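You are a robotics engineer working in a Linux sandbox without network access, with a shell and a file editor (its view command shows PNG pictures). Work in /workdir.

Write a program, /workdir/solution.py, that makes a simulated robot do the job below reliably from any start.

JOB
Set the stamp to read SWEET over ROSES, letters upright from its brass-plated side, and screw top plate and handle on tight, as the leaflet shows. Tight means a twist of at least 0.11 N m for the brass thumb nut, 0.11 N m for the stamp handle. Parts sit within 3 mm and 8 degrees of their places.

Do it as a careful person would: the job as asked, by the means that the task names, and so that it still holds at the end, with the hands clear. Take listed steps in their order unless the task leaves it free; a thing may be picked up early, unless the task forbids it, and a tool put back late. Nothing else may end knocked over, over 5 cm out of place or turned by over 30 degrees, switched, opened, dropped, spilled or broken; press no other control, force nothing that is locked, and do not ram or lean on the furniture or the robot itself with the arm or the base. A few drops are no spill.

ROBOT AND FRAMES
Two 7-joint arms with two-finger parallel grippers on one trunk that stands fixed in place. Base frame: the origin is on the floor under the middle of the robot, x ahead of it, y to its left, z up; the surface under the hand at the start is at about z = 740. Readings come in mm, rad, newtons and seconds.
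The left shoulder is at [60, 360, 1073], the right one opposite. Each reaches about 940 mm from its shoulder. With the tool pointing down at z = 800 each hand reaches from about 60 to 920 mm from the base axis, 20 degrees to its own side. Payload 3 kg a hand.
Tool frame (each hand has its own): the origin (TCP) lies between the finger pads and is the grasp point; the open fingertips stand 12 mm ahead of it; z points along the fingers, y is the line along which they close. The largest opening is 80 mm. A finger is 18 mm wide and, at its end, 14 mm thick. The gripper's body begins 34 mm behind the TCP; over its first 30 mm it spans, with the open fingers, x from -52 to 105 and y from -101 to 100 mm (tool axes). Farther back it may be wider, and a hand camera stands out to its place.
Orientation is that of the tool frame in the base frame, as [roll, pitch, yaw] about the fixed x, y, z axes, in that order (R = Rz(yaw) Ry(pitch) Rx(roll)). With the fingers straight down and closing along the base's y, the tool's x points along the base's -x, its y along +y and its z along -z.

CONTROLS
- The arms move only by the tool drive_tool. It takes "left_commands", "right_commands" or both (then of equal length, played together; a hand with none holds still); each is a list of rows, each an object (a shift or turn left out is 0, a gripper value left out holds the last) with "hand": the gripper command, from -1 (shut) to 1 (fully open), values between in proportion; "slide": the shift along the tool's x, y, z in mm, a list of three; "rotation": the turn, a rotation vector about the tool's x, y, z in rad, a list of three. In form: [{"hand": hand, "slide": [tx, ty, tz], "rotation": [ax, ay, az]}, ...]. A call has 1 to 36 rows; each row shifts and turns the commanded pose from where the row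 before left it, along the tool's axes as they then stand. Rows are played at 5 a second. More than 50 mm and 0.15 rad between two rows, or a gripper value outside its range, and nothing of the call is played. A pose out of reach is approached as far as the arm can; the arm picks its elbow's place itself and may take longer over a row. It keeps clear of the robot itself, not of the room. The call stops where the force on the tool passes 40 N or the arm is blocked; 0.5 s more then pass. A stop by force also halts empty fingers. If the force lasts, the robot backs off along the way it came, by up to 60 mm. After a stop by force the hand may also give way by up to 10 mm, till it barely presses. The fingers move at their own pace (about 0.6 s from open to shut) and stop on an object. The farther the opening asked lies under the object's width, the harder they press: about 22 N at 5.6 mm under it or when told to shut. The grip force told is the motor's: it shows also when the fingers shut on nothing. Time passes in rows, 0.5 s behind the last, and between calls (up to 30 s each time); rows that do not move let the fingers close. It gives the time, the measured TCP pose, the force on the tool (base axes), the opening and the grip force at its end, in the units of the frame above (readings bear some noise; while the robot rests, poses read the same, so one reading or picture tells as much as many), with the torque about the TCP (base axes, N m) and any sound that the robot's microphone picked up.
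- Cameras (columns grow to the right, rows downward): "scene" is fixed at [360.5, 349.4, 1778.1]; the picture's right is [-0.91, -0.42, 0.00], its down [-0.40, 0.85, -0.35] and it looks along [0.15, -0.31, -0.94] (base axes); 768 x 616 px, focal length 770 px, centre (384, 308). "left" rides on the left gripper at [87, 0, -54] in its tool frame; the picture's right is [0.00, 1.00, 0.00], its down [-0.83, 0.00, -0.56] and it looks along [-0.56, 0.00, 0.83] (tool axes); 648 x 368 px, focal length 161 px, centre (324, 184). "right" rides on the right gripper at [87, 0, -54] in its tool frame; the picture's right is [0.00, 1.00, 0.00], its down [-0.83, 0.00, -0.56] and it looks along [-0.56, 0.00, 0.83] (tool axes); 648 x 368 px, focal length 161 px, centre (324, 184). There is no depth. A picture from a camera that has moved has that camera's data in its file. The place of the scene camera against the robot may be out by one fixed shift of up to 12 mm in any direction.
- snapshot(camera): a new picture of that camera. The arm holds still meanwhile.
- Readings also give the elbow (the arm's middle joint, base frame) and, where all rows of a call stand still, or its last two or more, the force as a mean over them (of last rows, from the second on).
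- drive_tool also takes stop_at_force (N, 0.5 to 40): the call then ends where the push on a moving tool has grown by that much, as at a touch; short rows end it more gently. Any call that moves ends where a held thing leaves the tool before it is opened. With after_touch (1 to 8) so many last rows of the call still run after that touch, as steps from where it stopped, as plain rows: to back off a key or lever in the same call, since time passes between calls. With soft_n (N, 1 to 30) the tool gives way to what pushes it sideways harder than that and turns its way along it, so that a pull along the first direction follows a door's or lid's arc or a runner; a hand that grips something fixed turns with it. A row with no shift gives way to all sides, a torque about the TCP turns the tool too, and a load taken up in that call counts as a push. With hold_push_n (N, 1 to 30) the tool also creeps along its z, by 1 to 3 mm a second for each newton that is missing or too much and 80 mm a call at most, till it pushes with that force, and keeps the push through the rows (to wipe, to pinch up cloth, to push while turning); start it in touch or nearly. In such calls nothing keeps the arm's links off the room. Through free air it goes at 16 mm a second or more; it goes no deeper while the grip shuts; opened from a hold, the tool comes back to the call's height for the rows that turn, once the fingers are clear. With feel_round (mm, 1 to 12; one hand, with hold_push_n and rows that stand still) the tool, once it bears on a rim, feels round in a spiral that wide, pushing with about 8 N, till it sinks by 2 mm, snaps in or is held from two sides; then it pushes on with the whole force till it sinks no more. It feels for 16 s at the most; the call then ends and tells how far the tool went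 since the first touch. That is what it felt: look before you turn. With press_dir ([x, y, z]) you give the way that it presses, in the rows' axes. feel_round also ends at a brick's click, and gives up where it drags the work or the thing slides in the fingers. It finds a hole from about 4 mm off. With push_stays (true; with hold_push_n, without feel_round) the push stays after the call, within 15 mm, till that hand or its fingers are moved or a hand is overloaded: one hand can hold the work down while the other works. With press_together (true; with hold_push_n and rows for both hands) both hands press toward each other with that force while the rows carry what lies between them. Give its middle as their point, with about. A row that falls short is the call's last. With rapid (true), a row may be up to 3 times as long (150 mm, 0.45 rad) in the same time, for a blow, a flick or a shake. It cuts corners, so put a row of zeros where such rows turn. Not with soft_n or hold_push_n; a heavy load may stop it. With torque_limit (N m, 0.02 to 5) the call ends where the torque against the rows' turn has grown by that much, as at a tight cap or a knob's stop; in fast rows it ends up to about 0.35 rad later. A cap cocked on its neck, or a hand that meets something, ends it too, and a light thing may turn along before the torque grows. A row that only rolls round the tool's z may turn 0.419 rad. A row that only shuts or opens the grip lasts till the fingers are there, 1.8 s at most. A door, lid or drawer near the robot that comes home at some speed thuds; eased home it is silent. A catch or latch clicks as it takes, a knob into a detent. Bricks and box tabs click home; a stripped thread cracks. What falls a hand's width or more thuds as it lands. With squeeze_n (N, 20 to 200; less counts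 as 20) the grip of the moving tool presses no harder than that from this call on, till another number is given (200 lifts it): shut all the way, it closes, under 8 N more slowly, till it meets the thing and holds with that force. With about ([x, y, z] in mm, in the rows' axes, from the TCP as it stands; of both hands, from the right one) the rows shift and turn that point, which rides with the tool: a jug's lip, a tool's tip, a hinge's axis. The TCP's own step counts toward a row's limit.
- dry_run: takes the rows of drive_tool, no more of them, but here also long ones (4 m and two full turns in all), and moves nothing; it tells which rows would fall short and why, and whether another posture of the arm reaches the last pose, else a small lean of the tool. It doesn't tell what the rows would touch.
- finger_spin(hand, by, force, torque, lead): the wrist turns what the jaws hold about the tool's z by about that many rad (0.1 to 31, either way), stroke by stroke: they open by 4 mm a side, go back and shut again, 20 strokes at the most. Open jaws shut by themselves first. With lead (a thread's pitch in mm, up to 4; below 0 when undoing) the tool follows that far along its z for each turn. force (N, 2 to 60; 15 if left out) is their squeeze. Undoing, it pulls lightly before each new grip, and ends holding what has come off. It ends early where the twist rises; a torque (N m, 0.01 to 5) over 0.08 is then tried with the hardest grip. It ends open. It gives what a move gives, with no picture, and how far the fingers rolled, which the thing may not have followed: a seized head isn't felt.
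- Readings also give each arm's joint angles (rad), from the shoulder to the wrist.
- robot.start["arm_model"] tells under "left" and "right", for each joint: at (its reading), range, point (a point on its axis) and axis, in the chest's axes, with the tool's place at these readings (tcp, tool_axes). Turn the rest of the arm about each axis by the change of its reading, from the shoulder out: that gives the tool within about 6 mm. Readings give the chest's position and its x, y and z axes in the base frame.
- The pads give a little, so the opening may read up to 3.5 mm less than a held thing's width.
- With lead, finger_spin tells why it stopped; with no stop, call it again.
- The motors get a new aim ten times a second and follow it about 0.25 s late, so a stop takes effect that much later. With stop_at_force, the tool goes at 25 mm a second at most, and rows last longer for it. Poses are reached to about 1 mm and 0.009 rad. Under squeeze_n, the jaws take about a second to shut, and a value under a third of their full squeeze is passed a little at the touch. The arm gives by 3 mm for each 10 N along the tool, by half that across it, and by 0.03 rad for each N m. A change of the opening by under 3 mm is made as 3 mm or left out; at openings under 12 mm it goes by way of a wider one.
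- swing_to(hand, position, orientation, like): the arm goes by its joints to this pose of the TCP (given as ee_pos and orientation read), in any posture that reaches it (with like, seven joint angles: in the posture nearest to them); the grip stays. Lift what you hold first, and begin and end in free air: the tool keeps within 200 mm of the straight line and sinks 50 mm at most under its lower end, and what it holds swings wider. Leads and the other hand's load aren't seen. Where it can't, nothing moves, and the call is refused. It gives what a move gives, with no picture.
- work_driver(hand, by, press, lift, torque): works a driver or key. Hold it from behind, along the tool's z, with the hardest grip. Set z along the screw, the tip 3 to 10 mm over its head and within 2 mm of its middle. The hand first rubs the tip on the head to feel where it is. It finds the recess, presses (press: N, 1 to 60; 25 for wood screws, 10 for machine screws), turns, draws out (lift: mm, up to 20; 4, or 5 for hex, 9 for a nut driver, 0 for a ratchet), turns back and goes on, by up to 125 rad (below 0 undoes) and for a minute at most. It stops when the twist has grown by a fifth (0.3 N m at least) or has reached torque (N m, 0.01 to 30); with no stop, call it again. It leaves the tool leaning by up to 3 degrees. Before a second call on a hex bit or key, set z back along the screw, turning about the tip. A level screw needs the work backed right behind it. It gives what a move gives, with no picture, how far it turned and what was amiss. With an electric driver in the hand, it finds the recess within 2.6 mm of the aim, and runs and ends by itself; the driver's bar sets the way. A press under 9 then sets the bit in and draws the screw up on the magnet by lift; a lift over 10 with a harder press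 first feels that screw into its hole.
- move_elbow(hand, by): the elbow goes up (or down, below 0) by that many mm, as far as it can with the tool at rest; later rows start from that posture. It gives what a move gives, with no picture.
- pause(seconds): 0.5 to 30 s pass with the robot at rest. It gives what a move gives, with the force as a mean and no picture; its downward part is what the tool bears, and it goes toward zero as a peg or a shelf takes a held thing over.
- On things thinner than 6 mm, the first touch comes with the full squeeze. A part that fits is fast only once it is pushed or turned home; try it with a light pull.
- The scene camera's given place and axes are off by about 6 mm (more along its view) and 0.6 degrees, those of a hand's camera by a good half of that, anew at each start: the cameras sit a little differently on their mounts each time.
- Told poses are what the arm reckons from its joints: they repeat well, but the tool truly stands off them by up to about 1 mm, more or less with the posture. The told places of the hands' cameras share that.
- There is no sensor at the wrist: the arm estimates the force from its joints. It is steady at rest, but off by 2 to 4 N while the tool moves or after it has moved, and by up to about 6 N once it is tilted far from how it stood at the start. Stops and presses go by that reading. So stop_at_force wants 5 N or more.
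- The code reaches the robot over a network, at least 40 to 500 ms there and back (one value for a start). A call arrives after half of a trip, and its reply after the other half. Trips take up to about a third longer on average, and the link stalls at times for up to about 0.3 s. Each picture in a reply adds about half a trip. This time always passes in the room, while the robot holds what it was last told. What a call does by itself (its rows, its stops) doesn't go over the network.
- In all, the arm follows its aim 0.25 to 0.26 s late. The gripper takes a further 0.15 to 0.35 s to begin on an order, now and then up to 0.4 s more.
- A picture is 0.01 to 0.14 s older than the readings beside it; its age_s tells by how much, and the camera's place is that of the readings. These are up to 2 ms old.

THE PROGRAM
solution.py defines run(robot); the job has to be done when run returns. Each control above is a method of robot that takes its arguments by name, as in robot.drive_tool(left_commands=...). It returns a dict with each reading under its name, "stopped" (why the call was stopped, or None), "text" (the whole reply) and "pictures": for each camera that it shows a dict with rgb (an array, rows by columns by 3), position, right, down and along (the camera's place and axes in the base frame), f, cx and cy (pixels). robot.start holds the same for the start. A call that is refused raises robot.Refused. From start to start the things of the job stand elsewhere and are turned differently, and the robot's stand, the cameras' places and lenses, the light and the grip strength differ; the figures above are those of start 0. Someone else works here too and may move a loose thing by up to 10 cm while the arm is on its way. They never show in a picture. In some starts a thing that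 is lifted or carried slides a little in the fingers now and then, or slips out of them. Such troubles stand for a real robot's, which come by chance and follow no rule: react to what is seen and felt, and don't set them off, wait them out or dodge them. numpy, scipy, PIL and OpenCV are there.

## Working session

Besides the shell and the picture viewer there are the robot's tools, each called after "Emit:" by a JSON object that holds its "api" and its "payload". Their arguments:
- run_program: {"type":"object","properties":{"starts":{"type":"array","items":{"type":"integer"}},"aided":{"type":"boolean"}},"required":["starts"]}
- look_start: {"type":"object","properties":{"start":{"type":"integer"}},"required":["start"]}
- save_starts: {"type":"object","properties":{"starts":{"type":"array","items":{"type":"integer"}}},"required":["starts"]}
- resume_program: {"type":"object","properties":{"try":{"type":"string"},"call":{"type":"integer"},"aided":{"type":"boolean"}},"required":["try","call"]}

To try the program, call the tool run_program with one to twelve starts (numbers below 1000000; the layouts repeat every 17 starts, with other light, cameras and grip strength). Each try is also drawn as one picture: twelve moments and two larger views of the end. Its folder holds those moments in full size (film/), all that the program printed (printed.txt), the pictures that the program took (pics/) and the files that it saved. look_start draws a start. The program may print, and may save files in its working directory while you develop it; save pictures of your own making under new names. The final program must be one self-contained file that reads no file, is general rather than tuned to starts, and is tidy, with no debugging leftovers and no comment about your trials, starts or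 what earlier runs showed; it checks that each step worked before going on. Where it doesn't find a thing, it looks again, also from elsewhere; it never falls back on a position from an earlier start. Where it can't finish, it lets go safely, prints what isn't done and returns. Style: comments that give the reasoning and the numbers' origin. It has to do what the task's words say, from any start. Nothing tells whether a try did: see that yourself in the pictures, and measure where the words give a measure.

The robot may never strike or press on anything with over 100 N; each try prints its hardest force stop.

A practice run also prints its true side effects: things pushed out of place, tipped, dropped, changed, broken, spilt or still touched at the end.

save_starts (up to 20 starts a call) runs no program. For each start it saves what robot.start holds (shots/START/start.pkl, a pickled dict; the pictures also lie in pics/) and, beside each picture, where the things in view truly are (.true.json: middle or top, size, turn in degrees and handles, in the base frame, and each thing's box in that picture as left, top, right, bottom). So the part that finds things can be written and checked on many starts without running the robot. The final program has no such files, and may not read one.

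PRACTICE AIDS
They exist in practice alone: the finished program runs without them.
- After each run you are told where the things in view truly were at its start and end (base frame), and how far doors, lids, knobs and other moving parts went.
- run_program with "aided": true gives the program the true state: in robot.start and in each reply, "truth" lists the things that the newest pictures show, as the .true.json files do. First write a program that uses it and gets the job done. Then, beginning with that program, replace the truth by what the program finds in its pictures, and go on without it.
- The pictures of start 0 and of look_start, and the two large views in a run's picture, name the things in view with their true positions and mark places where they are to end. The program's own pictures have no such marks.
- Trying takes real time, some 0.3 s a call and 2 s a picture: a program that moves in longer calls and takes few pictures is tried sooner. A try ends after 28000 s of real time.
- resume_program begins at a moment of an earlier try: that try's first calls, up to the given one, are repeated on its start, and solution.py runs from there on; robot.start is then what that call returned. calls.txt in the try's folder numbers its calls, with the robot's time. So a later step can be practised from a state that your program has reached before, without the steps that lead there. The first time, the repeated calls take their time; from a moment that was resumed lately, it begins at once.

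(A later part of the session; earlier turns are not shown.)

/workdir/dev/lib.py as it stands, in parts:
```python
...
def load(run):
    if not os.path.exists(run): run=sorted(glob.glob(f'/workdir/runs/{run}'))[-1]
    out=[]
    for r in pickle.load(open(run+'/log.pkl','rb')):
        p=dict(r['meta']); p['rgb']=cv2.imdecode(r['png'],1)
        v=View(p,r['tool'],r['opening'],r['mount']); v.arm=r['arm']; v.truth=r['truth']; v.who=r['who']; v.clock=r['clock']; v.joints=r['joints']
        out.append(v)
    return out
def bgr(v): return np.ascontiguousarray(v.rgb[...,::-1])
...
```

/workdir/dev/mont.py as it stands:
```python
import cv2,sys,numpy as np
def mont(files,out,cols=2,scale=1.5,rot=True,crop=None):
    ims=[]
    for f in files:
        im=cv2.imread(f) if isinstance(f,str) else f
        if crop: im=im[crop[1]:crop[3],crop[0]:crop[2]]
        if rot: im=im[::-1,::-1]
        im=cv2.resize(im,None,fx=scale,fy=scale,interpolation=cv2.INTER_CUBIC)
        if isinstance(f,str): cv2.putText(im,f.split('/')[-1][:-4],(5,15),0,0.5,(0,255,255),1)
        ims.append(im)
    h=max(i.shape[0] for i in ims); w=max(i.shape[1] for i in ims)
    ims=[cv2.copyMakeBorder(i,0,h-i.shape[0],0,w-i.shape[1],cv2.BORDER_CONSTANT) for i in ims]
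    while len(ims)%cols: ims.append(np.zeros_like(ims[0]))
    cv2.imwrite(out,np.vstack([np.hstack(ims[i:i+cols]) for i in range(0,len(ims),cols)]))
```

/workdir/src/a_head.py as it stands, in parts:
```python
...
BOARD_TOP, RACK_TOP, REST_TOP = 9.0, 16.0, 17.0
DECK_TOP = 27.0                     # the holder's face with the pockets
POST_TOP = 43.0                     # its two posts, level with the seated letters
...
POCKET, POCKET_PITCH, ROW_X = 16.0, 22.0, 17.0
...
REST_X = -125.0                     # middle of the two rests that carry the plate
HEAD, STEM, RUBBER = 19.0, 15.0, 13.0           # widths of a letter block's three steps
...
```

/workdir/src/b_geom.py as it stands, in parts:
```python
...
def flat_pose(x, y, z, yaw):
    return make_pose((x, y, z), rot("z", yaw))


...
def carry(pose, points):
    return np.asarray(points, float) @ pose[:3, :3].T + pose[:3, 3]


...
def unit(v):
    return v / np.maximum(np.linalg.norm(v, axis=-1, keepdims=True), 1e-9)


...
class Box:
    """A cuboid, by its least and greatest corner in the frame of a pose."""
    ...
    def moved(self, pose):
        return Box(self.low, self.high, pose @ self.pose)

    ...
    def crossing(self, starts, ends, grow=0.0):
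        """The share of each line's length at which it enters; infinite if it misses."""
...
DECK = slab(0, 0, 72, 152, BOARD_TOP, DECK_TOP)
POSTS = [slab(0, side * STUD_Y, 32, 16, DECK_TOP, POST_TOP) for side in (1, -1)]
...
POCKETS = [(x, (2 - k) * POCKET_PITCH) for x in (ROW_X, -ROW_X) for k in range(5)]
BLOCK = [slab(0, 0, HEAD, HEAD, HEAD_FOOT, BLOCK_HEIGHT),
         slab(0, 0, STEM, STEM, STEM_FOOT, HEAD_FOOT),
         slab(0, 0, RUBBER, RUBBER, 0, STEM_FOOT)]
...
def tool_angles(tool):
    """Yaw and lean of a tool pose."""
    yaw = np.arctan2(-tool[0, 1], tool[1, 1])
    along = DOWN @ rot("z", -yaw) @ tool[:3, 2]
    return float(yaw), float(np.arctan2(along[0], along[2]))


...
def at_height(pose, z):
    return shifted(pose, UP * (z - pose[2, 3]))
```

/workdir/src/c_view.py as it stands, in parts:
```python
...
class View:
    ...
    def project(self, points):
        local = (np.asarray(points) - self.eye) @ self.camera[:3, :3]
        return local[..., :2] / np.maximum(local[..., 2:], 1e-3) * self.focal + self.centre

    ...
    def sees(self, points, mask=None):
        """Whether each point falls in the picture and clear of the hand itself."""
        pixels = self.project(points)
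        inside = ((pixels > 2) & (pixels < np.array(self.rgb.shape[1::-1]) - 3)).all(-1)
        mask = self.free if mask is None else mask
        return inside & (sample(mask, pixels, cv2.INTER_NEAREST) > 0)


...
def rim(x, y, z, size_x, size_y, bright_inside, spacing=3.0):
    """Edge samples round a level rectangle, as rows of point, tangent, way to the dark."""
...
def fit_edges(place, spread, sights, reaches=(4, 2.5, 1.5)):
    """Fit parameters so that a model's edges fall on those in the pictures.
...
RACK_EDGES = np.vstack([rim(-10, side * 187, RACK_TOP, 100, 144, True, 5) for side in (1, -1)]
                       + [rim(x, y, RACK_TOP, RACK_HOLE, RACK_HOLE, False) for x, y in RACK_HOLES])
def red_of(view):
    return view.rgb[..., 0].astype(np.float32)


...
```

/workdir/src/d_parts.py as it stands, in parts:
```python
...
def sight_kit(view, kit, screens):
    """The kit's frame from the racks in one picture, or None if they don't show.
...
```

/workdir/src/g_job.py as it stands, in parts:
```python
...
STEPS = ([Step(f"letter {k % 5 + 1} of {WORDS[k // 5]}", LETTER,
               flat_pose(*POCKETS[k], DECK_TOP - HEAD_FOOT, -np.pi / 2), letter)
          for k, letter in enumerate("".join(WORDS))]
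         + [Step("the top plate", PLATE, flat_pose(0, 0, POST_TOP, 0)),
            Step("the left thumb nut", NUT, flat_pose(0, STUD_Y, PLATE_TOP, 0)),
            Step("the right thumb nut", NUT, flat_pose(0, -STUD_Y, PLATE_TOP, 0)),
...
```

View /workdir/start0/pics/000_scene.png

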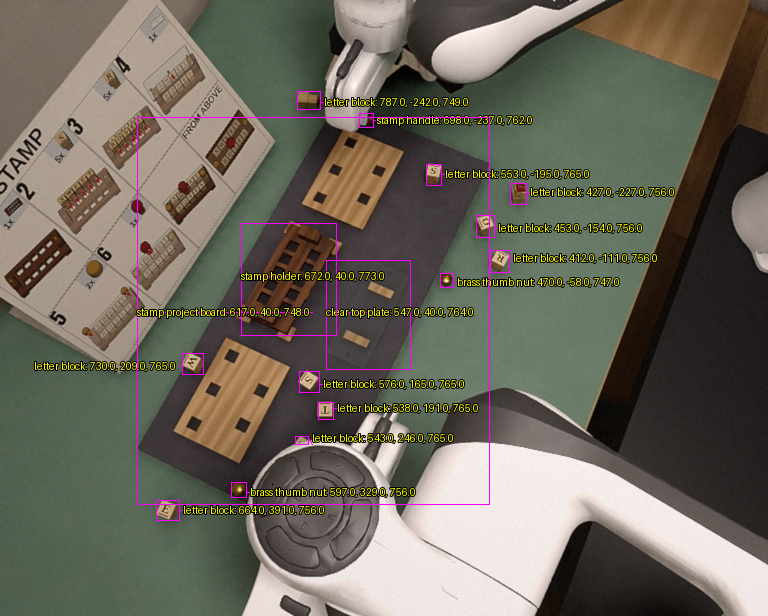

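```bash
cd /workdir && cut -c1-230 runs/015_start4/trace.txt | head -190
```

```text
[ 46   62.7] survey [671.72 -60.32 739.45] ['thumb[734  84]', 'T[537 203]', 'E[576 147]', 'thumb[771 294]', 'S[583  48]', 'S[493 119]', 'W[833 206]', 'handl~1.6[ 735 -338]', 'E[ 684 -346]', 'S[ 516 -242]', 'E[ 499 -170]', 'O[ 720 
[ 46   62.7] ==  letter 1 of SWEET S
[ 46   62.7]   plan seat S [493. 119. 764.] tilt 0.0 right cost 1.0 [1.45 0.  ] > [1.57 0.  ] [689. -16.] 37.0
[ 49   78.3]   recog #22 ('S', 0.97, array([0.48, 0.93, 0.  ])) dz -0.40 T:block [0.74 0.55 0.55] tilt 0
[ 52   84.3]   picked w 18.1 miss [0.26 0.11 0.75]
[ 55   87.8]   holder #23 [671.53 -61.46] -1.0 [0.26 1.65] 0.4 dz 0.10
[ 55   87.8]   face aim 0.82 tool-frame shift [-0.7 -0.1 -0. ] T:block [ 0.43 -1.08  1.25] tilt 1
[ 60   94.4]     peck [0. 0.] -> [-0.31  0.06  8.3 ] False [1.8, -0.4, 1.0]
[ 63   97.2]   holder #24 [671.84 -61.29] -0.2 [0.29 1.96] -0.7 dz -0.43
[ 63   97.2]   face verify 0.9 tool-frame shift [0.3 0.2 0. ] T:block [0.03 0.65 0.55] tilt 0
[ 63   97.2] ==  letter 2 of SWEET W
[ 63   97.2]   plan seat W [833. 206. 755.] tilt 0.0 left cost 2.3 [-0.37 -0.24] > [-0.   -0.24] [688. -37.] 37.0
[ 67  107.2]   recog #25 ('W', 0.93, array([ 0.51, -0.13,  0.  ])) dz 0.38 T:block [0.79 1.09 0.55] tilt 0
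[ 72  115.0]   picked w 18.1 miss [ 0.62  0.63 -0.4 ]
[ 75  118.8]   holder #26 [671.24 -60.77] 1.0 [0.19 0.21] -0.9 dz 0.26
[ 75  118.8]   face aim 0.87 tool-frame shift [ 0.19 -0.3  -0.05] T:block [ 0.9   1.07 -0.11] tilt 1
[ 79  124.6]     peck [0. 0.] -> [ 0.31 -0.14  8.8 ] False [0.3, -0.6, 0.8]
[ 82  127.3]   holder #27 [671.24 -61.22] 0.9 [0.14 0.02] -2.1 dz 0.12
[ 82  127.3]   face verify 0.95 tool-frame shift [-0.  -0.2 -0. ] T:block [0.59 1.43 0.55] tilt 0
[ 82  127.3] ==  letter 3 of SWEET E
[ 82  127.3]   plan seat E [576. 147. 764.] tilt 0.0 right cost 1.0 [2.4 0. ] > [1.57 0.  ] [688. -61.] 37.0
[ 86  137.5]   recog #28 ('E', 0.91, array([0.71, 1.7 , 0.  ])) dz -0.51 T:block [0.13 0.09 0.55] tilt 0
[ 90  144.6]   picked w 18.1 miss [0.12 0.02 0.45]
[ 93  148.1]   holder #29 [671.72 -60.44] 0.8 [0.34 0.3 ] -2.0 dz 0.61
[ 93  148.1]   face aim 0.8 tool-frame shift [ 1.8 -0.5  0. ] T:block [ 0.29  1.13 -1.05] tilt 0
[ 98  154.8]     peck [0. 0.] -> [ 0.24 -0.06  8.9 ] False [-0.9, -1.3, 0.3]
[101  157.8]   holder #30 [671.89 -59.91] -0.5 [0.28 0.33] -1.7 dz 0.43
[101  157.8]   face verify 0.93 tool-frame shift [-0.2 -0.3  0. ] T:block [ 0.53 -0.59  0.55] tilt 0
[101  157.8] ==  letter 4 of SWEET E
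[101  157.8]   plan seat E [ 499. -170.  764.] tilt 0.0 right cost 1.1 [1.8 0. ] > [1.57 0.  ] [689. -82.] 37.0
[104  162.0]   recog #31 ('E', 0.93, array([-0.72,  1.16,  0.  ])) dz 0.59 T:block [ 0.89 -0.3   0.55] tilt 0
[107  168.2]   picked w 18.1 miss [ 0.44 -0.11  0.05]
[110  172.2]   holder #32 [672.   -59.44] -0.5 [0.25 0.12] -1.6 dz 0.23
[110  172.2]   face aim 0.85 tool-frame shift [-1.1 -0.5  0. ] T:block [-0.01 -1.86  1.31] tilt 0
[115  178.9]     peck [0. 0.] -> [0.39 0.22 8.2 ] False [0.5, -2.6, -0.7]
[118  182.6]   holder #33 [671.9  -59.71] 0.3 [0.39 0.26] -1.2 dz 0.79
[118  182.6]   face verify 0.92 tool-frame shift [-0.7 -0.1  0. ] T:block [ 0.63 -1.23  0.55] tilt 0
[118  182.6] ==  letter 5 of SWEET T
[118  182.6]   plan seat T [537. 203. 764.] tilt 0.0 right cost 1.1 [-2.83  0.  ] > [-0.  0.] [ 689. -103.] 37.0
[121  187.6]   recog #34 ('T', 0.9, array([0.82, 2.3 , 0.  ])) dz -0.73 T:block [-0.28 -0.8   0.55] tilt 0
[126  195.5]   picked w 18.1 miss [ 0.05 -0.51 -0.35]
[129  202.6]   holder #35 [672.57 -60.1 ] -8.3 [ 0.6  -0.17] -1.0 dz 0.65
[129  202.6]   face aim 0.71 tool-frame shift [-2.1 -1.1 -0. ] T:block [ 0.02  0.45 -0.69] tilt 1
[134  208.7]     peck [0. 0.] -> [ 0.19  0.44 16.  ] True [0.8, -0.9, 0.2]
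[139  214.4]     peck [-0.15 -0.3 ] -> [-0.91 -0.06 13.1 ] True [1.4, 0.2, 0.4]
[145  221.2]     peck [ 0.  -0.3] -> [ 0.59 -0.26 16.  ] True [0.4, 0.1, -0.3]
[151  227.7]     peck [-0.15 -0.3 ] -> [-0.71 -0.16 13.6 ] True [1.0, 2.1, 0.6]
[154  231.6]     peck [ 0.   -0.45] -> [-0.71  0.34 12.7 ] True [-0.3, -0.1, -1.0]
[160  237.9]     peck [ 0.   -0.45] -> [ 0.59 -0.76 16.  ] True [2.6, -1.7, 2.0]
[163  242.0]     peck [-0.15 -0.45] -> [-1.21  0.14  8.7 ] False [-3.4, 0.1, 2.2]
[166  245.2]   holder #36 [672.1  -59.91] -0.1 [ 0.45 -0.28] -0.2 dz 0.30
[166  245.2]   face verify 0.91 tool-frame shift [-0.3 -0.3 -0. ] T:block [0.17 0.49 0.55] tilt 0
[166  245.2] ==  letter 1 of ROSES R
[166  245.2]   plan seat R [ 396. -241.  755.] tilt 0.0 left cost 1.0 [-1.08  0.  ] > [-1.57  0.  ] [656. -16.] 37.0
[170  254.8]   recog #37 ('R', 0.92, array([-1.02, -0.82,  0.  ])) dz -0.07 T:block [1.02 1.43 0.55] tilt 0
[173  260.7]   picked w 18.1 miss [0.02 0.33 0.45]
[176  264.7]   holder #38 [671.17 -60.54] 0.8 [ 0.5  -0.01] -0.4 dz 0.12
[176  264.7]   face aim 0.85 tool-frame shift [-0.3 -0.5  0. ] T:block [1.61 2.09 0.52] tilt 1
[179  269.6]     peck [0. 0.] -> [-0.35 -0.52  7.7 ] False [-0.3, -0.3, 2.2]
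[182  272.5]   holder #39 [670.95 -61.63] 0.5 [0.41 0.23] -0.3 dz -0.46
[182  272.5]   face verify 0.94 tool-frame shift [-0.3 -0.7  0. ] T:block [1.35 1.7  0.55] tilt 0
[182  272.5] ==  letter 2 of ROSES O
[182  272.5]   plan seat O [ 720. -170.  764.] tilt 0.0 right cost 1.1 [0.66 0.  ] > [1.57 0.  ] [654. -39.] 37.0
[186  281.1]   recog #40 ('O', 0.94, array([ 0.1 , -0.08,  0.  ])) dz 0.24 T:block [ 0.11 -0.05  0.55] tilt 0
[189  287.0]   picked w 18.1 miss [-0.02  0.05  0.05]
[192  290.8]   holder #41 [671.95 -61.89] 1.7 [0.35 1.45] -0.9 dz -0.20
[192  290.8]   face aim 0.78 tool-frame shift [-0.3 -0.6  0. ] T:block [ 0.67 -0.96  0.65] tilt 0
[197  297.6]     peck [0. 0.] -> [-0.48  0.38  7.9 ] False [0.7, -0.4, -1.9]
[200  300.4]   holder #42 [672.25 -62.52] 2.3 [0.15 2.27] -1.7 dz -0.71
[200  300.4]   face verify 0.94 tool-frame shift [ 0.7  0.2 -0. ] T:block [0.82 0.96 0.55] tilt 0
[200  300.4] ==  letter 3 of ROSES S
[200  300.4]   plan seat S [583.  48. 764.] tilt 0.0 right cost 1.0 [1.57 0.  ] > [0. 0.] [655. -60.] 37.0
[203  303.6]   recog #43 ('S', 0.92, array([0.3, 1.4, 0. ])) dz -0.28 T:block [0.35 0.4  0.55] tilt 0
[206  309.6]   picked w 18.1 miss [0.   0.45 0.05]
[209  314.1]   holder #44 [672.17 -60.59] -1.2 [0.52 2.04] -0.7 dz 0.45
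[209  314.1]   face aim 0.73 tool-frame shift [-0.8 -1.6  0. ] T:block [ 1.55  0.57 -0.21] tilt 1
[214  320.7]     peck [0. 0.] -> [-0.69 -0.29 13.7 ] True [0.9, 0.3, 0.3]
[220  327.2]     peck [0.15 0.  ] -> [ 0.21 -0.59 16.  ] True [2.0, 0.7, -0.8]
[224  331.8]     peck [0.15 0.3 ] -> [ 0.31  0.71 16.1 ] True [0.5, -2.1, -1.3]
[229  337.0]     peck [0.   0.15] -> [ 0.01 -0.19 16.  ] True [-1.0, -1.4, 0.8]
[235  343.5]     peck [-0.3   0.45] -> [-0.29 -0.19 14.1 ] True [-0.3, -3.1, 2.0]
[238  346.9]     peck [-0.45  0.45] -> [-0.19  0.31 16.  ] True [0.1, -1.4, -1.2]
[241  350.7]     peck [0.9 0. ] -> [ 1.21  0.31 16.  ] True [1.6, -1.4, -1.4]
[244  354.2]     peck [ 0.75 -0.15] -> [ 0.91  0.01 16.1 ] True [1.1, -1.7, -1.5]
[247  358.3]     peck [-0.9  0.6] -> [-1.09 -0.19 12.8 ] True [1.6, -2.0, 0.0]
[250  362.1]     peck [-0.9  0.6] -> [-0.39  0.41 13.5 ] True [0.3, -0.9, -1.4]
[256  368.9]     peck [-0.45 -0.9 ] -> [-0.59 -0.29  9.2 ] False [-3.1, -2.5, 1.1]
[259  371.7]   holder #45 [671.82 -59.96] 0.2 [0.69 1.57] 0.3 dz -0.13
[259  371.7]   face verify 0.93 tool-frame shift [-0.2 -1.2 -0. ] T:block [0.29 0.6  0.55] tilt 0
[259  371.7] ==  letter 4 of ROSES E
[259  371.7]   plan seat E [ 684. -346.  764.] tilt 0.0 right cost 1.1 [-0.2  0. ] > [-3.14  0.  ] [656. -80.] 37.0
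[262  375.4]   recog #46 ('E', 0.77, array([-0.29, -0.34,  0.  ])) dz -0.32 T:block [0.37 0.39 0.55] tilt 0
[266  382.4]   picked w 18.1 miss [ 0.29 -0.46  0.84]
[269  389.2]   holder #47 [671.84 -60.72] -0.3 [0.65 1.58] 0.1 dz 0.32
[269  389.2]   face aim 0.63 tool-frame shift [ 0.5  0.2 -0. ] T:block [ 0.76 -0.62  0.62] tilt 1
[274  395.8]     peck [0. 0.] -> [-0.1  -0.07  9.3 ] False [0.8, -0.9, -0.9]
[277  398.6]   holder #48 [671.82 -60.71] -0.1 [0.66 1.72] -0.0 dz 0.38
[277  398.6]   face verify 0.83 tool-frame shift [ 0.1  0.2 -0. ] T:block [ 0.42 -0.81  0.55] tilt 0
[277  398.6] ==  letter 5 of ROSES S
[277  398.6]   plan seat S [ 516. -242.  764.] tilt 0.0 right cost 1.3 [3.11 0.  ] > [-0.  0.] [ 655. -103.] 37.0
[280  403.0]   recog #49 ('S', 0.81, array([-0.4,  0.9,  0. ])) dz -0.27 T:block [ 0.24 -0.32  0.55] tilt 0
[283  409.9]   picked w 18.1 miss [ 0.07 -0.12 -0.65]
[286  416.8]   holder #50 [671.46 -60.1 ] -0.2 [0.65 1.51] 0.1 dz -0.06
[286  416.8]   face aim 0.73 tool-frame shift [-2.1 -1.2  0. ] T:block [-0.45  0.35  0.9 ] tilt 0
[291  423.4]     peck [0. 0.] -> [-0.38 -0.21  9.2 ] False [-2.3, -0.7, 2.2]
[294  426.4]   holder #51 [671.71 -60.1 ] -0.5 [0.65 1.51] 0.1 dz 0.24
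[294  426.4]   face verify 0.87 tool-frame shift [-0.4  -1.1   0.01] T:block [0.26 0.68 0.55] tilt 0
[294  426.4] ==  the top plate 
[294  426.4]   plan seat None [546. -61. 763.] tilt 0.0 right cost 1.0 [1.58 0.  ] > [1.57 0.  ] [672. -59.] 76.0
[297  431.1]   recog #52 (None, 0.75, array([0.05, 0.74, 0.  ])) dz -0.05 T:plate [0.58 0.58 0.55] tilt 0
[300  437.3]   picked w 57.4 miss [-0.71 -0.13 -0.56]
[303  440.4] !!! MISHAP in measure_holder the board is not where it was
[307  447.7]     touch in put_down [ 0.68 -0.52  7.75] [1.3, -0.2, -1.0]
[353  514.2] survey [671.48 -59.68 738.53] ['thumb[734  84]', 'thumb[771 295]', 'handl~1.6[ 735 -337]', 'top p[548 -62]'] [array([-1.34, -0.53, -3.75]), array([-3.97,  1.57,  5.18])]
[353  514.2] ==  the top plate 
[353  514.2]   plan seat None [548. -62. 763.] tilt 0.0 right cost 1.0 [1.56 0.  ] > [1.57 0.  ] [672. -58.] 76.0
[356  524.5]   recog #74 (None, 0.72, array([-0.47,  0.55,  0.  ])) dz 0.04 T:plate [0.6  0.18 1.47] tilt 0
[360  531.3]   picked w 57.4 miss [ 0.08 -0.2  -0.23]
[363  534.5]   holder #75 [671.48 -59.85] 5.2 [0.65 1.51] 0.1 dz -0.01
[368  542.3]     peck [0. 0.] -> [-0.42  0.06  0.3 ] True [2.0, -2.1, 1.1]
[371  544.9]   holder #76 [671.76 -59.36] 2.9 [0.65 1.51] 0.1 dz 0.43
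[371  544.9] ==  the left thumb nut 
[371  544.9]   plan seat None [771. 295. 746.] tilt 0.0 left cost 1.0 [-1.05  0.  ] > [-1.04  0.  ] [672.   9.] 36.0
[375  553.7]   recog #77 (None, np.float32(0.82), array([-0.56, -1.81,  0.  ])) dz -0.17 T:b nut [0.33 1.87 1.47] tilt 0
[379  560.7]   picked w 16.6 miss [-0.36  0.1  -0.44]
[382  565.4]   holder #78 [671.32 -61.34] 1.0 [0.65 1.51] 0.1 dz 0.04
[386  571.1]     peck [0. 0.] -> [ 0.29 -0.39  4.8 ] True [1.3, 0.1, 2.8]
[387  589.8]      * finger_spin left None ['fingers rolled: 6.004', 'strokes: 3'] [671.1, 7.6, 805.8] 27.8
[389  650.9]      * finger_spin left None ['fingers rolled: 16.057', 'strokes: 6'] [671.9, 5.8, 801.6] 27.8
[391  720.3]      * finger_spin left None ['fingers rolled: 12.566', 'strokes: 5'] [671.9, 3.8, 803.6] 71.0
[393  765.2]      * finger_spin left the twist at the wrist rose to the torque asked for ['fingers rolled: 4.835', 'strokes: 5'] [671.8, 5.5, 802.4] 27.4
[395  766.5]   holder #79 [671.25 -62.51] -0.8 [0.65 1.51] 0.1 dz 0.24
[395  766.5]   outline verify 0.4 [0.   0.   1.75] T:b nut [ 0.06  1.   -0.28] tilt 0
[395  766.5] ==  the right thumb nut 
[395  766.5]   plan seat None [734.  84. 755.] tilt 0.0 left cost 2.0 [-0.  0.] > [-1.57  0.  ] [ 672. -128.] 36.0
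[398  771.7]   recog #80 (None, np.float32(0.71), array([ 1.19, -1.38,  0.  ])) dz 0.21 T:b nut [-1.42  1.47  1.47] tilt 0
[401  777.7]   picked w 16.6 miss [-0.01 -0.37 -0.63]
[404  782.5]   holder #81 [671.23 -61.63] -4.3 [0.65 1.51] 0.1 dz 0.02
[409  788.9]     peck [0. 0.] -> [ 0.2  -0.39  5.  ] True [-0.1, -3.0, 1.9]
[410  816.4]      * finger_spin left None ['fingers rolled: 6.004', 'strokes: 4'] [671.1, -127.6, 805.8] 26.6
[412  881.1]      * finger_spin left None ['fingers rolled: 18.675', 'strokes: 7'] [671.5, -129.1, 801.7] 27.8
[414  916.2]      * finger_spin left the twist at the wrist rose to the torque asked for ['fingers rolled: 3.526', 'strokes: 4'] [671.2, -127.8, 801.5] 27.4
[416  917.6]   holder #82 [671.23 -61.52] -0.8 [0.65 1.51] 0.1 dz -0.23
[416  917.6]   outline verify 0.5 [0.   0.   4.25] T:b nut [ 0.16  0.01 -1.78] tilt 0
[416  917.6] !!! MISHAP in verify the right thumb nut is not seated
[459  975.5] survey [672.15 -62.36 739.02] ['handl~1.6[ 735 -340]'] [array([-1.39, -0.58, -4.48]), array([-4.2 ,  2.06,  4.16])]
[459  975.5] ==  the right thumb nut 
[459  975.5] !!! MISHAP in choose its part was not found
```

```bash
cd /workdir && export OMP_NUM_THREADS=1 OPENBLAS_NUM_THREADS=1 && grep -n -B3 -A8 "holder #49" runs/015_start1/trace.txt | cut -c1-200; cat > dev/t8.py <<'E'
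exec(open('dev/lib.py').read())
ims=[]
for run,i in (('015_start1',49),('015_start4',53),('015_start4',50),('015_start4',2)):
    V=load(run); v=V[i]; ims.append(bgr(v))
mont(ims,'viz/a.png',cols=2,scale=1.3)
E
python3 dev/t8.py
```

```text
96-[273  373.0]     peck [-0.3   0.45] -> [ 0.39  0.34 15.7 ] True [1.4, -0.4, 1.0]
97-[279  378.9]     peck [-0.45  0.45] -> [-0.41  0.64 16.  ] True [1.8, -0.4, 2.8]
98-[285  385.6]     peck [ 0.45 -0.75] -> [ 0.29 -1.26  8.1 ] False [0.2, 0.7, 2.3]
99:[288  388.4]   holder #49 [672.78  93.15] -1.2 [1.06 0.63] -2.5 dz -0.85
100-[288  388.4]   face verify 0.9 tool-frame shift [-2.1   0.01  0.  ] T:block [-0.75 -0.74 -0.32] tilt 0
101-[288  388.4] !!! MISHAP in verify letter 4 of ROSES is not seated
102-[331  445.9] survey [672.09  90.13 740.2 ] ['block[811 350]', 'thumb[692 463]', 'thumb[440 200]', 'handl~1.6[ 584 -172]', 'top p[547  91]'] [array([-1.05, -0.17,  3.47]), array([1.28, 3.2 , 2.78])
103-[331  445.9] ==  letter 4 of ROSES E
104-[331  445.9]   plan seat None [811. 350. 756.] tilt 0.0 left cost 1.2 [-1.53  0.  ] > [3.14 0.  ] [656.  69.] 37.0
105-[335  460.4]   recog #70 ('S', 0.9, array([-0.5,  0.6,  0. ])) dz -0.12 T:block [-0.62 -0.96 -0.2 ] tilt 0
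106-[335  460.4] !!! MISHAP in choose its part was not found
107-[379  517.6] survey [672.06  90.23 739.82] ['block[811 350]', 'thumb[691 462]', 'thumb[440 200]', 'handl~1.6[ 584 -172]', 'top p[548  90]'] [array([-0.99, -0.15,  3.72]), array([1.34, 2.73, 2.92])
```

View /workdir/viz/a.png

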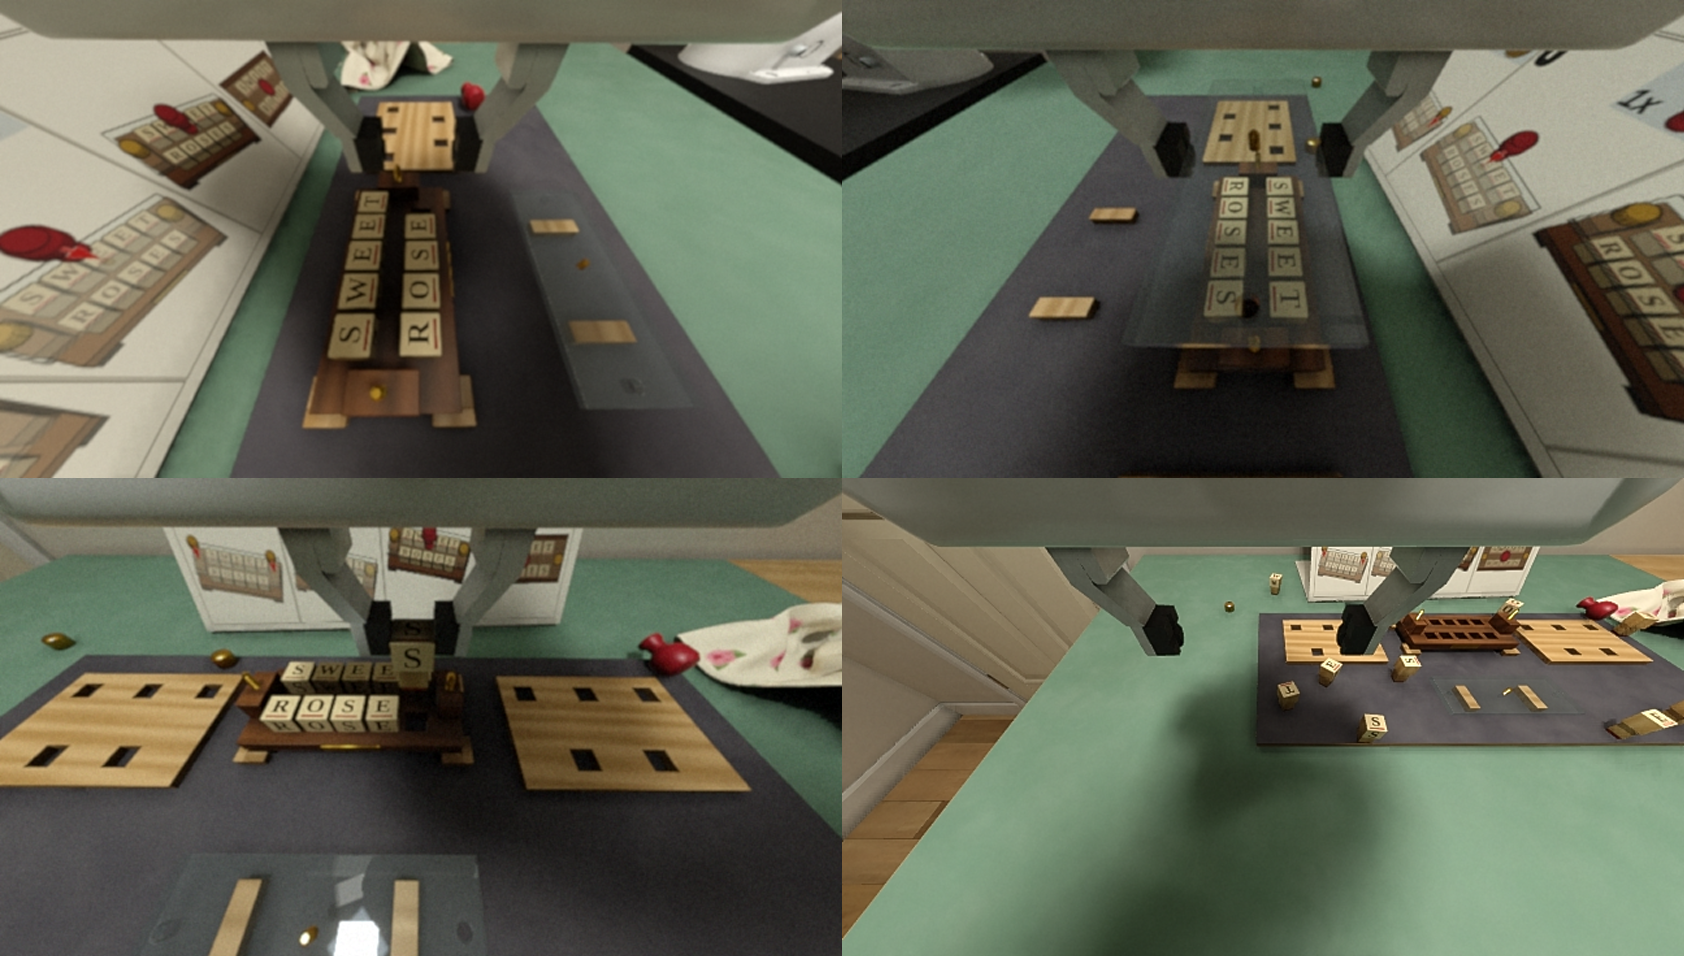

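```bash
cd /workdir && export OMP_NUM_THREADS=1 OPENBLAS_NUM_THREADS=1 && cat > dev/t8.py <<'E'
exec(open('dev/lib.py').read())
# overlay candidate edges
def overlay(run,i,done,box):
    V=load(run); v=V[i]; J=pickle.load(open(glob.glob(f'runs/{run}')[0]+'/jobs.pkl','rb'))
    L=pickle.load(open(f'runs/{run}/log.pkl','rb')); call=L[i]['call']
    j=J[max(k for k in J if k<=call)]; kit=j['kit']
    scr=[b.moved(kit) for b in [DECK]+POSTS]
    k=sight_kit(v,kit,scr)
    if k is None: k=kit
    E=np.vstack([rim(REST_X,s*33,REST_TOP,36,10,True) for s in (1,-1)]+[rim(x,y,POST_TOP,HEAD,HEAD,True) for x,y in POCKETS[:done]]+[rim(0,0,RACK_TOP,86,166,True)])
    sc=4; x0,y0,x1,y1=box
    im=cv2.resize(np.clip(bgr(v)[y0:y1,x0:x1]*1.5,0,255).astype(np.uint8),None,fx=sc,fy=sc,interpolation=cv2.INTER_CUBIC)
    for p in v.project(carry(k,E[:,0])): cv2.circle(im,tuple(((p-(x0,y0)+.5)*sc-.5).round().astype(int)),1,(255,255,0),-1)
    return im
ims=[overlay('015_start4',45,8,(120,100,500,300)),overlay('015_start1',47,8,(160,130,540,340))[:800]]
cv2.imwrite('viz/a.png',np.vstack(ims))
E
python3 dev/t8.py
```

```text
(no output)
```

View /workdir/viz/a.png

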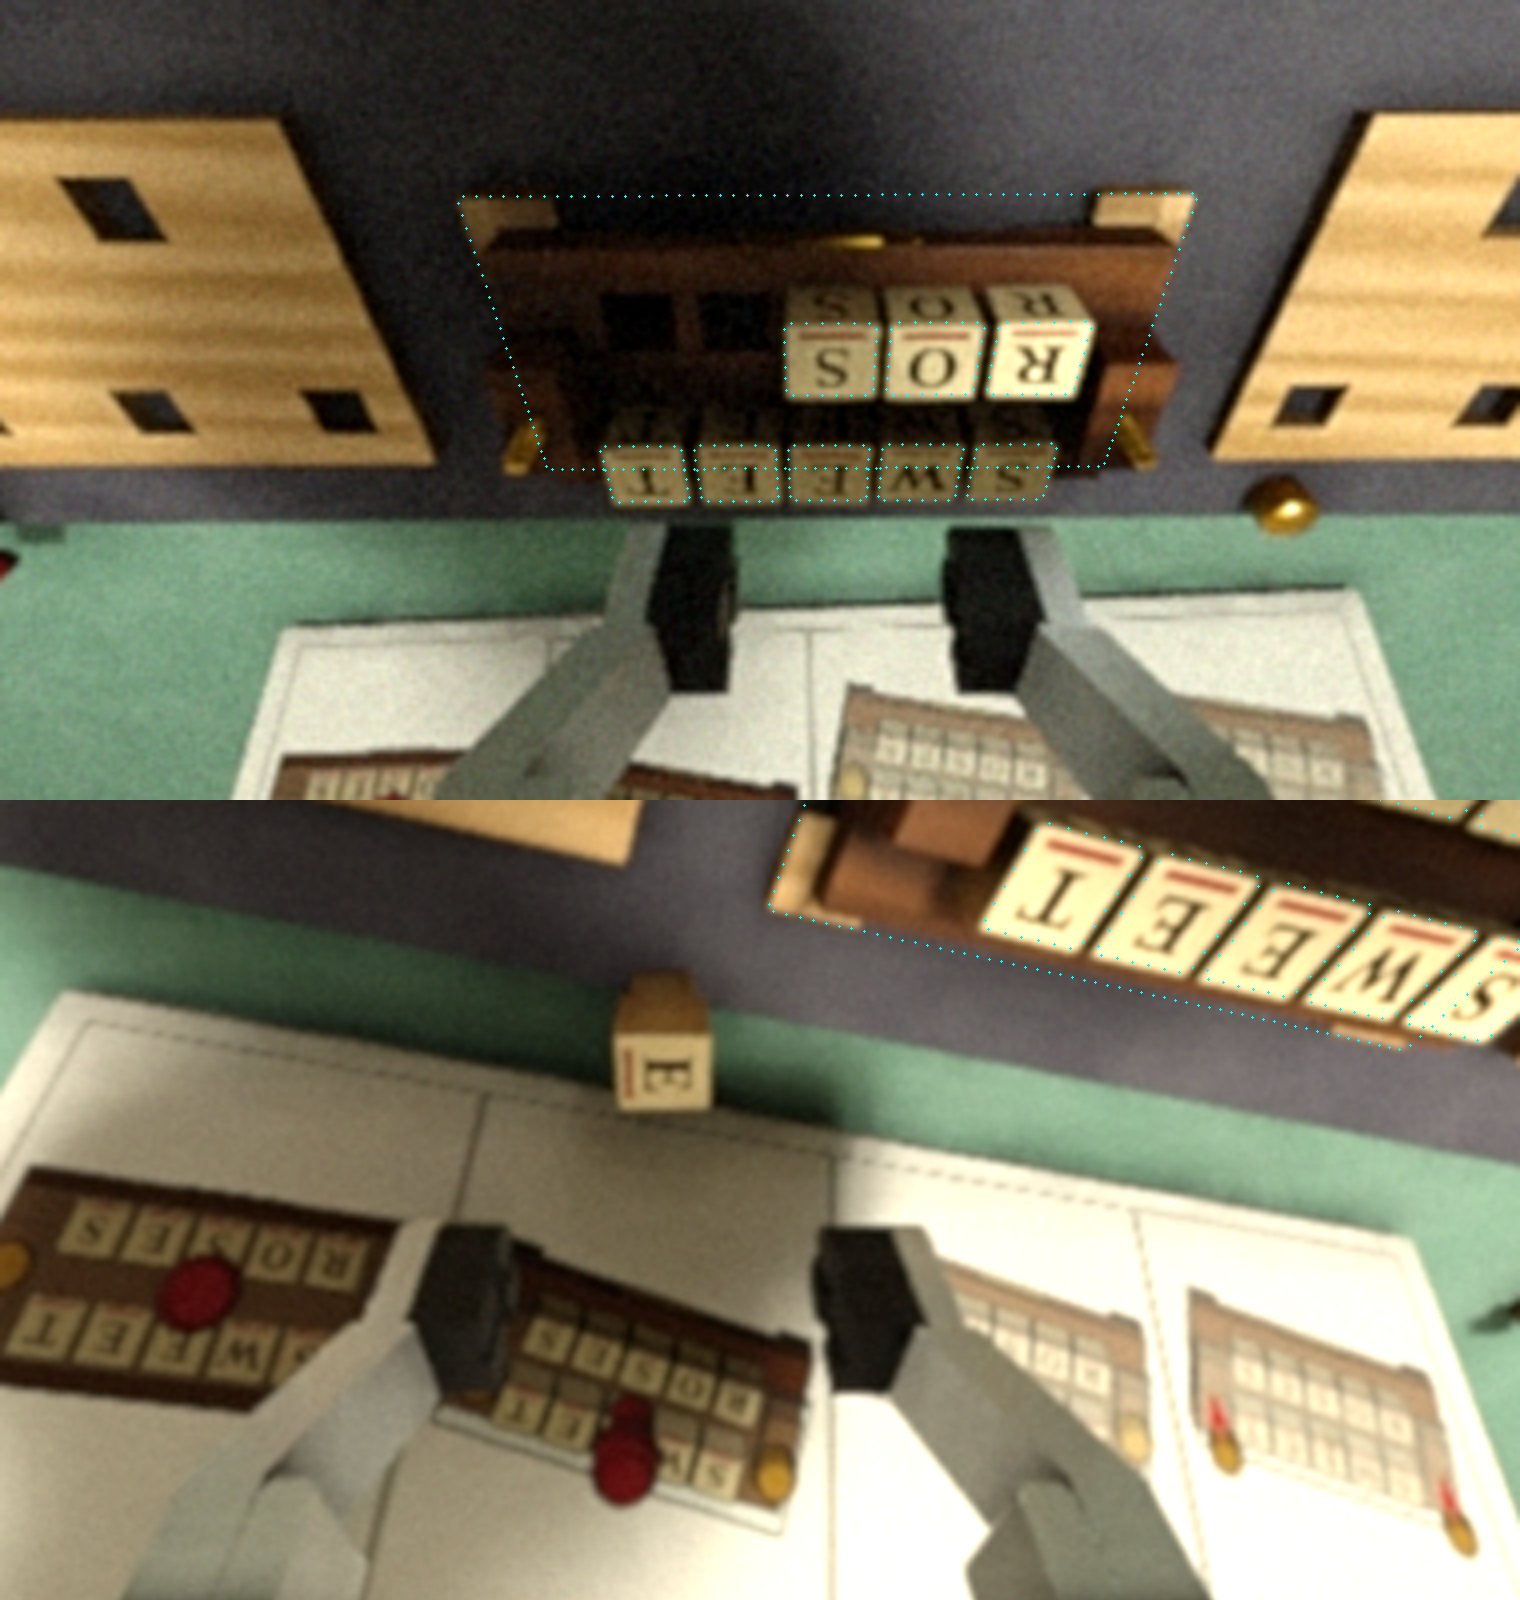

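```bash
cd /workdir && export OMP_NUM_THREADS=1 OPENBLAS_NUM_THREADS=1 && cat > dev/t8.py <<'E'
exec(open('dev/lib.py').read())
import re
CR=rim(0,0,RACK_TOP,86,166,True,2.5); CR=CR[(np.abs(CR[:,0,:2])>(24,64)).all(1)]
NEAR=np.vstack([CR]+[rim(REST_X,s*33,REST_TOP,36,10,True) for s in (1,-1)])
def hedges(done): return np.vstack([rim(x,y,POST_TOP,HEAD,HEAD,True,4) if k<done else rim(x,y,DECK_TOP,POCKET,POCKET,False) for k,(x,y) in enumerate(POCKETS)])
def unh(view,pose,edges,screens):
    points=carry(pose,edges[:,0]); toward=points+4*unit(view.eye-points)
    hidden=np.any([box.crossing(view.eye,toward,1.0)<1 for box in screens],0)
    return edges[view.sees(points)&~hidden]
for run in ('015_start1','015_start4','015_start7'):
    V=load(run); J=pickle.load(open(f'runs/{run}/jobs.pkl','rb')); L=pickle.load(open(f'runs/{run}/log.pkl','rb'))
    for i,v in enumerate(V):
        if not ('aim' in v.who or 'verify' in v.who): continue
        j=J[max(k for k in J if k<L[i]['call'])]; kit=at_height(j['kit'],j['kit'][2,3]); done=j['done']+('verify' in v.who)
        boxes=[DECK]+POSTS+[b.moved(STEPS[k].seat) for k in range(min(done,10)) for b in BLOCK[:1]]
        scr=[b.moved(kit) for b in boxes]
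        if 'aim' in v.who and done<10: scr.append(Box((-10,-10,4),(10,10,37),v.tool))
        T=[t for t in v.truth if t['name']=='stamp holder']; t=np.array(T[0]['centre'][:2]) if T else np.zeros(2)
        out=[]
        for E,reaches,sp in ((RACK_EDGES,(7,4,2.5,1.5),(4,4,1.5,.015)),(np.vstack([RACK_EDGES,NEAR]),(7,4,2.5,1.5),(4,4,1,.015)),(np.vstack([RACK_EDGES,NEAR]),(3,2,1.5),(2,2,1,.01))):
            x,sh=fit_edges(lambda x:kit@flat_pose(*x),sp,lambda p:[(v,red_of(v),4.0,unh(v,p,E,scr))],reaches)
            out.append(f'{(kit@flat_pose(*x))[:2,3]-t} z{x[2]:5.1f} y{x[3]*1e3:5.1f} {sh:.2f}')
        k2=kit@flat_pose(*x)
        h,sh=fit_edges(lambda x:k2@flat_pose(x[0],x[1],0,x[2]),(.7,.7,.006),lambda p:[(v,red_of(v),2.0,unh(v,p,hedges(done),scr))],(2.5,1.5))
        print(i,v.arm[0],v.who[-2][:3] if 0 else ('aim' if 'aim' in v.who else 'ver'),done,f'{tool_angles(v.tool)[0]:4.1f}',' | '.join(out[::2]),'| H',h[:2],f'{h[2]*1e3:.1f} {sh:.2f}', '!!' if out[1][:6]!=out[2][:6] else '')
    print()
E
python3 dev/t8.py | cut -c1-170 | awk 'NR<=52'
```

```text
23 l aim 0  0.0 [0.35 0.11] z -0.2 y -1.1 0.84 | [0.39 0.2 ] z -0.2 y -1.0 0.85 | H [0.14 0.49] -1.5 0.96 !!
24 l ver 1 -0.0 [ 0.53 -0.28] z -0.3 y -1.4 0.86 | [ 0.57 -0.16] z -0.3 y -1.2 0.87 | H [0.4  0.19] -1.4 0.94 !!
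27 l aim 1 -0.0 [ 0.22 -0.36] z -0.1 y  0.3 0.84 | [ 0.24 -0.26] z -0.2 y  0.4 0.87 | H [0.42 0.17] -2.3 0.93 
28 l ver 2 -0.0 [0.65 0.07] z -0.1 y  0.3 0.85 | [0.68 0.17] z -0.1 y  0.3 0.87 | H [-0.12  0.35] -0.6 0.91 !!
30 l aim 2 -1.6 [0.54 0.02] z -0.1 y  0.4 0.88 | [0.46 0.12] z -0.3 y  0.1 0.68 | H [-0.01  0.19] -1.9 0.88 
31 l ver 3 -1.6 [0.47 0.05] z -0.2 y  0.3 0.81 | [0.4  0.05] z -0.3 y  0.3 0.66 | H [0.07 0.26] -0.8 0.94 !!
33 r aim 3  1.6 [-0.18  0.45] z -0.2 y -0.2 0.89 | [-0.16  0.38] z -0.4 y -0.3 0.67 | H [-0.   -0.01] -0.5 0.93 
34 r ver 4  1.6 [-0.19  0.39] z -0.1 y  0.6 0.95 | [-0.2  0.4] z -0.2 y  0.8 0.74 | H [-0.01 -0.09] 0.5 0.95 !!
36 l aim 4  3.1 [0.99 0.99] z -0.3 y -0.4 0.82 | [0.94 0.88] z -0.3 y -0.3 0.83 | H [ 0.21 -0.34] 1.4 0.79 
37 l ver 5  3.1 [0.97 0.59] z -0.4 y -0.6 0.82 | [0.91 0.5 ] z -0.5 y -0.6 0.80 | H [ 0.35 -0.06] 1.8 0.83 
39 l aim 5 -0.0 [ 0.19 -0.15] z -0.1 y -0.4 0.84 | [ 0.23 -0.06] z -0.1 y -0.3 0.79 | H [0.6  0.68] -0.3 0.95 
40 l ver 6 -0.0 [ 0.6  -0.29] z -0.3 y -0.7 0.84 | [ 0.64 -0.21] z -0.3 y -0.6 0.79 | H [0.54 0.78] 0.1 0.89 !!
42 l aim 6 -0.0 [ 0.41 -0.23] z -0.1 y -0.2 0.87 | [ 0.47 -0.14] z -0.1 y -0.2 0.81 | H [0.75 0.79] -0.0 0.85 !!
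43 l ver 7 -0.0 [ 0.57 -0.11] z -0.3 y  0.2 0.86 | [ 0.6  -0.04] z -0.3 y  0.2 0.80 | H [0.61 0.66] 2.5 0.93 
45 l aim 7 -1.6 [ 0.25 -0.05] z -0.2 y -1.1 0.93 | [ 0.55 -0.02] z -0.3 y  0.3 0.64 | H [0.53 0.72] -0.3 0.87 
46 l ver 8 -1.6 [0.52 0.13] z -0.6 y  0.1 0.89 | [0.6  0.16] z -0.5 y  0.3 0.70 | H [0.59 0.46] -1.1 0.86 
48 l aim 8 -1.6 [0.25 0.39] z -0.1 y -0.6 0.95 | [ 0.64 -0.25] z -0.4 y  1.7 0.55 | H [0.62 0.62] 0.4 0.85 
49 l ver 9 -1.6 [0.83 2.15] z  0.8 y -0.0 0.96 | [ 0.99 -0.94] z -0.4 y  0.9 0.64 | H [0.56 0.96] -2.1 0.83 

23 r aim 0  1.6 [-0.22 -1.48] z  0.0 y  0.6 1.00 | [-0.24 -0.93] z -0.3 y  1.8 0.58 | H [-0.02  1.22] -1.4 0.92 !!
24 r ver 1  1.6 [-0.14 -1.24] z  0.4 y  0.2 0.94 | [-0.14 -0.57] z -0.1 y  0.2 0.71 | H [0.16 1.28] -1.3 0.86 
26 l aim 1 -0.0 [-0.76 -0.77] z -0.3 y  1.2 1.00 | [-0.72 -0.79] z -0.3 y  1.2 1.00 | H [0.15 0.14] -1.1 0.98 
27 l ver 2 -0.0 [-0.76 -1.22] z -0.1 y  1.0 1.00 | [-0.73 -1.23] z -0.1 y  1.0 1.00 | H [0.12 0.02] -2.4 0.99 
29 r aim 2  1.6 [-0.34 -0.44] z -0.6 y -0.2 0.95 | [-0.09 -0.41] z -0.5 y  0.3 0.67 | H [0.18 0.26] -1.2 0.91 
30 r ver 3  1.6 [-0.13  0.08] z -0.4 y -1.5 0.92 | [-0.04  0.17] z -0.3 y -0.9 0.68 | H [0.24 0.22] -1.0 0.94 
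32 r aim 3  1.6 [-0.01  0.56] z -0.2 y -0.0 0.94 | [-0.01  0.5 ] z -0.2 y  0.2 0.69 | H [0.2  0.11] -0.4 0.91 
33 r ver 4  1.6 [-0.1   0.29] z -0.8 y  0.7 0.92 | [-0.14  0.27] z -0.6 y  0.8 0.73 | H [0.49 0.33] 0.8 0.94 
35 r aim 4  0.0 [ 0.57 -0.1 ] z -0.7 y -8.5 0.95 | [ 0.57 -0.11] z -0.6 y -8.6 0.93 | H [ 0.54 -0.11] 0.7 0.94 !!
36 r ver 5 -0.0 [0.09 0.09] z -0.3 y -0.3 0.97 | [0.1  0.06] z -0.3 y -0.3 0.97 | H [ 0.38 -0.21] 1.7 0.92 
38 l aim 5 -1.6 [-0.83 -0.54] z -0.1 y  0.9 1.00 | [-0.79 -0.55] z -0.2 y  1.1 0.80 | H [0.24 0.12] -0.2 0.99 !!
39 l ver 6 -1.6 [-1.05 -1.63] z  0.5 y  0.6 1.00 | [-1.01 -1.66] z  0.4 y  0.6 0.84 | H [0.09 0.32] 3.6 1.00 
41 r aim 6  1.6 [-0.05 -1.89] z  0.2 y  1.2 1.00 | [-0.04 -0.28] z -0.3 y  0.6 0.60 | H [0.32 0.23] 3.5 0.81 !!
42 r ver 7  1.6 [ 0.01 -2.49] z  0.7 y  0.7 0.91 | [-0.21 -1.37] z  0.0 y  0.3 0.65 | H [0.36 1.32] 4.3 0.83 
44 r aim 7  0.0 [ 0.17 -0.59] z -0.4 y -3.5 0.92 | [ 0.18 -0.65] z -0.5 y -3.4 0.86 | H [ 0.32 -0.42] 2.0 0.93 
45 r ver 8 -0.0 [-0.18 -0.97] z  0.1 y -2.0 0.92 | [-0.15 -1.07] z  0.1 y -2.0 0.89 | H [0.45 0.35] 1.8 0.96 !!
47 r aim 8  3.1 [-0.16 -1.72] z -0.3 y -0.5 0.82 | [-0.22 -1.54] z -0.4 y -0.5 0.82 | H [0.46 1.46] 1.6 0.88 
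48 r ver 9  3.1 [-0.18 -1.7 ] z -0.4 y -0.3 0.82 | [-0.2  -1.55] z -0.4 y -0.2 0.76 | H [0.37 1.54] 3.1 0.85 
50 r aim 9  0.0 [-0.54 -1.1 ] z  0.1 y -0.1 0.91 | [-0.5  -1.23] z -0.0 y -0.0 0.88 | H [0.43 0.41] 1.6 0.89 
51 r ver 10 -0.0 [-0.29 -1.1 ] z -0.2 y -0.4 0.94 | [-0.27 -1.17] z -0.3 y -0.3 0.89 | H [0.53 0.37] 1.3 0.82 
53 r aim 10  1.6 [-0.34 -2.14] z -0.2 y  0.8 1.00 | [-0.25 -0.84] z -0.6 y  1.7 0.82 | H [0.71 0.77] 2.7 0.96 
75 r aim 10  1.6 [ 0.12 -0.96] z -0.4 y  3.4 0.99 | [-0.18 -0.93] z -0.3 y  1.8 0.81 | H [0.76 0.98] 3.6 0.94 !!
76 r ver 11  1.6 [-0.28 -0.37] z -0.5 y  1.7 0.96 | [-0.28 -0.38] z -0.4 y  1.8 0.80 | H [0.73 1.  ] 3.3 0.97 
78 l aim 11 -1.0 [-0.68 -2.34] z -0.0 y -2.0 1.00 | [-0.65 -2.35] z -0.1 y -2.0 0.86 | H [0.64 0.56] 2.5 0.95 
79 l ver 12 -1.9 [-0.74 -2.51] z -0.2 y -3.7 0.99 | [-0.73 -2.52] z -0.2 y -3.7 0.87 | H [0.27 0.51] 5.8 0.95 
81 l aim 12 -1.6 [-0.78 -1.62] z -0.0 y -3.4 0.91 | [-0.86 -1.87] z -0.3 y -3.0 0.59 | H [0.27 0.76] 7.8 0.87 !!
82 l ver 13 -1.9 [-0.81 -1.58] z  0.2 y  0.2 0.98 | [-0.95 -1.74] z  0.0 y  0.7 0.72 | H [ 0.34 -0.33] -8.3 0.87 !!

23 l aim 0 -1.6 [0.67 0.15] z  0.4 y  2.2 1.00 | [0.67 0.15] z  0.4 y  2.3 0.79 | H [-0.02  0.17] -0.4 0.98 !!
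24 l ver 1 -1.6 [ 0.27 -0.13] z  0.5 y  2.1 1.00 | [ 0.22 -0.14] z  0.4 y  1.9 0.82 | H [ 0.2  -0.13] -1.8 0.98 !!
26 l aim 1 -1.6 [ 0.34 -0.25] z  0.3 y -0.6 1.00 | [ 0.35 -0.27] z  0.2 y -0.7 0.71 | H [ 0.16 -0.09] -3.2 0.98 
27 l ver 2 -1.6 [ 0.24 -0.04] z  0.2 y -0.0 1.00 | [ 0.22 -0.07] z  0.1 y -0.1 0.79 | H [ 0.71 -0.45] -1.7 0.97 
29 r aim 2  1.6 [1.28 1.  ] z  1.0 y -3.7 0.87 | [1.11 0.96] z  1.0 y -3.3 0.66 | H [ 0.44 -0.57] -0.5 0.96 !!
```

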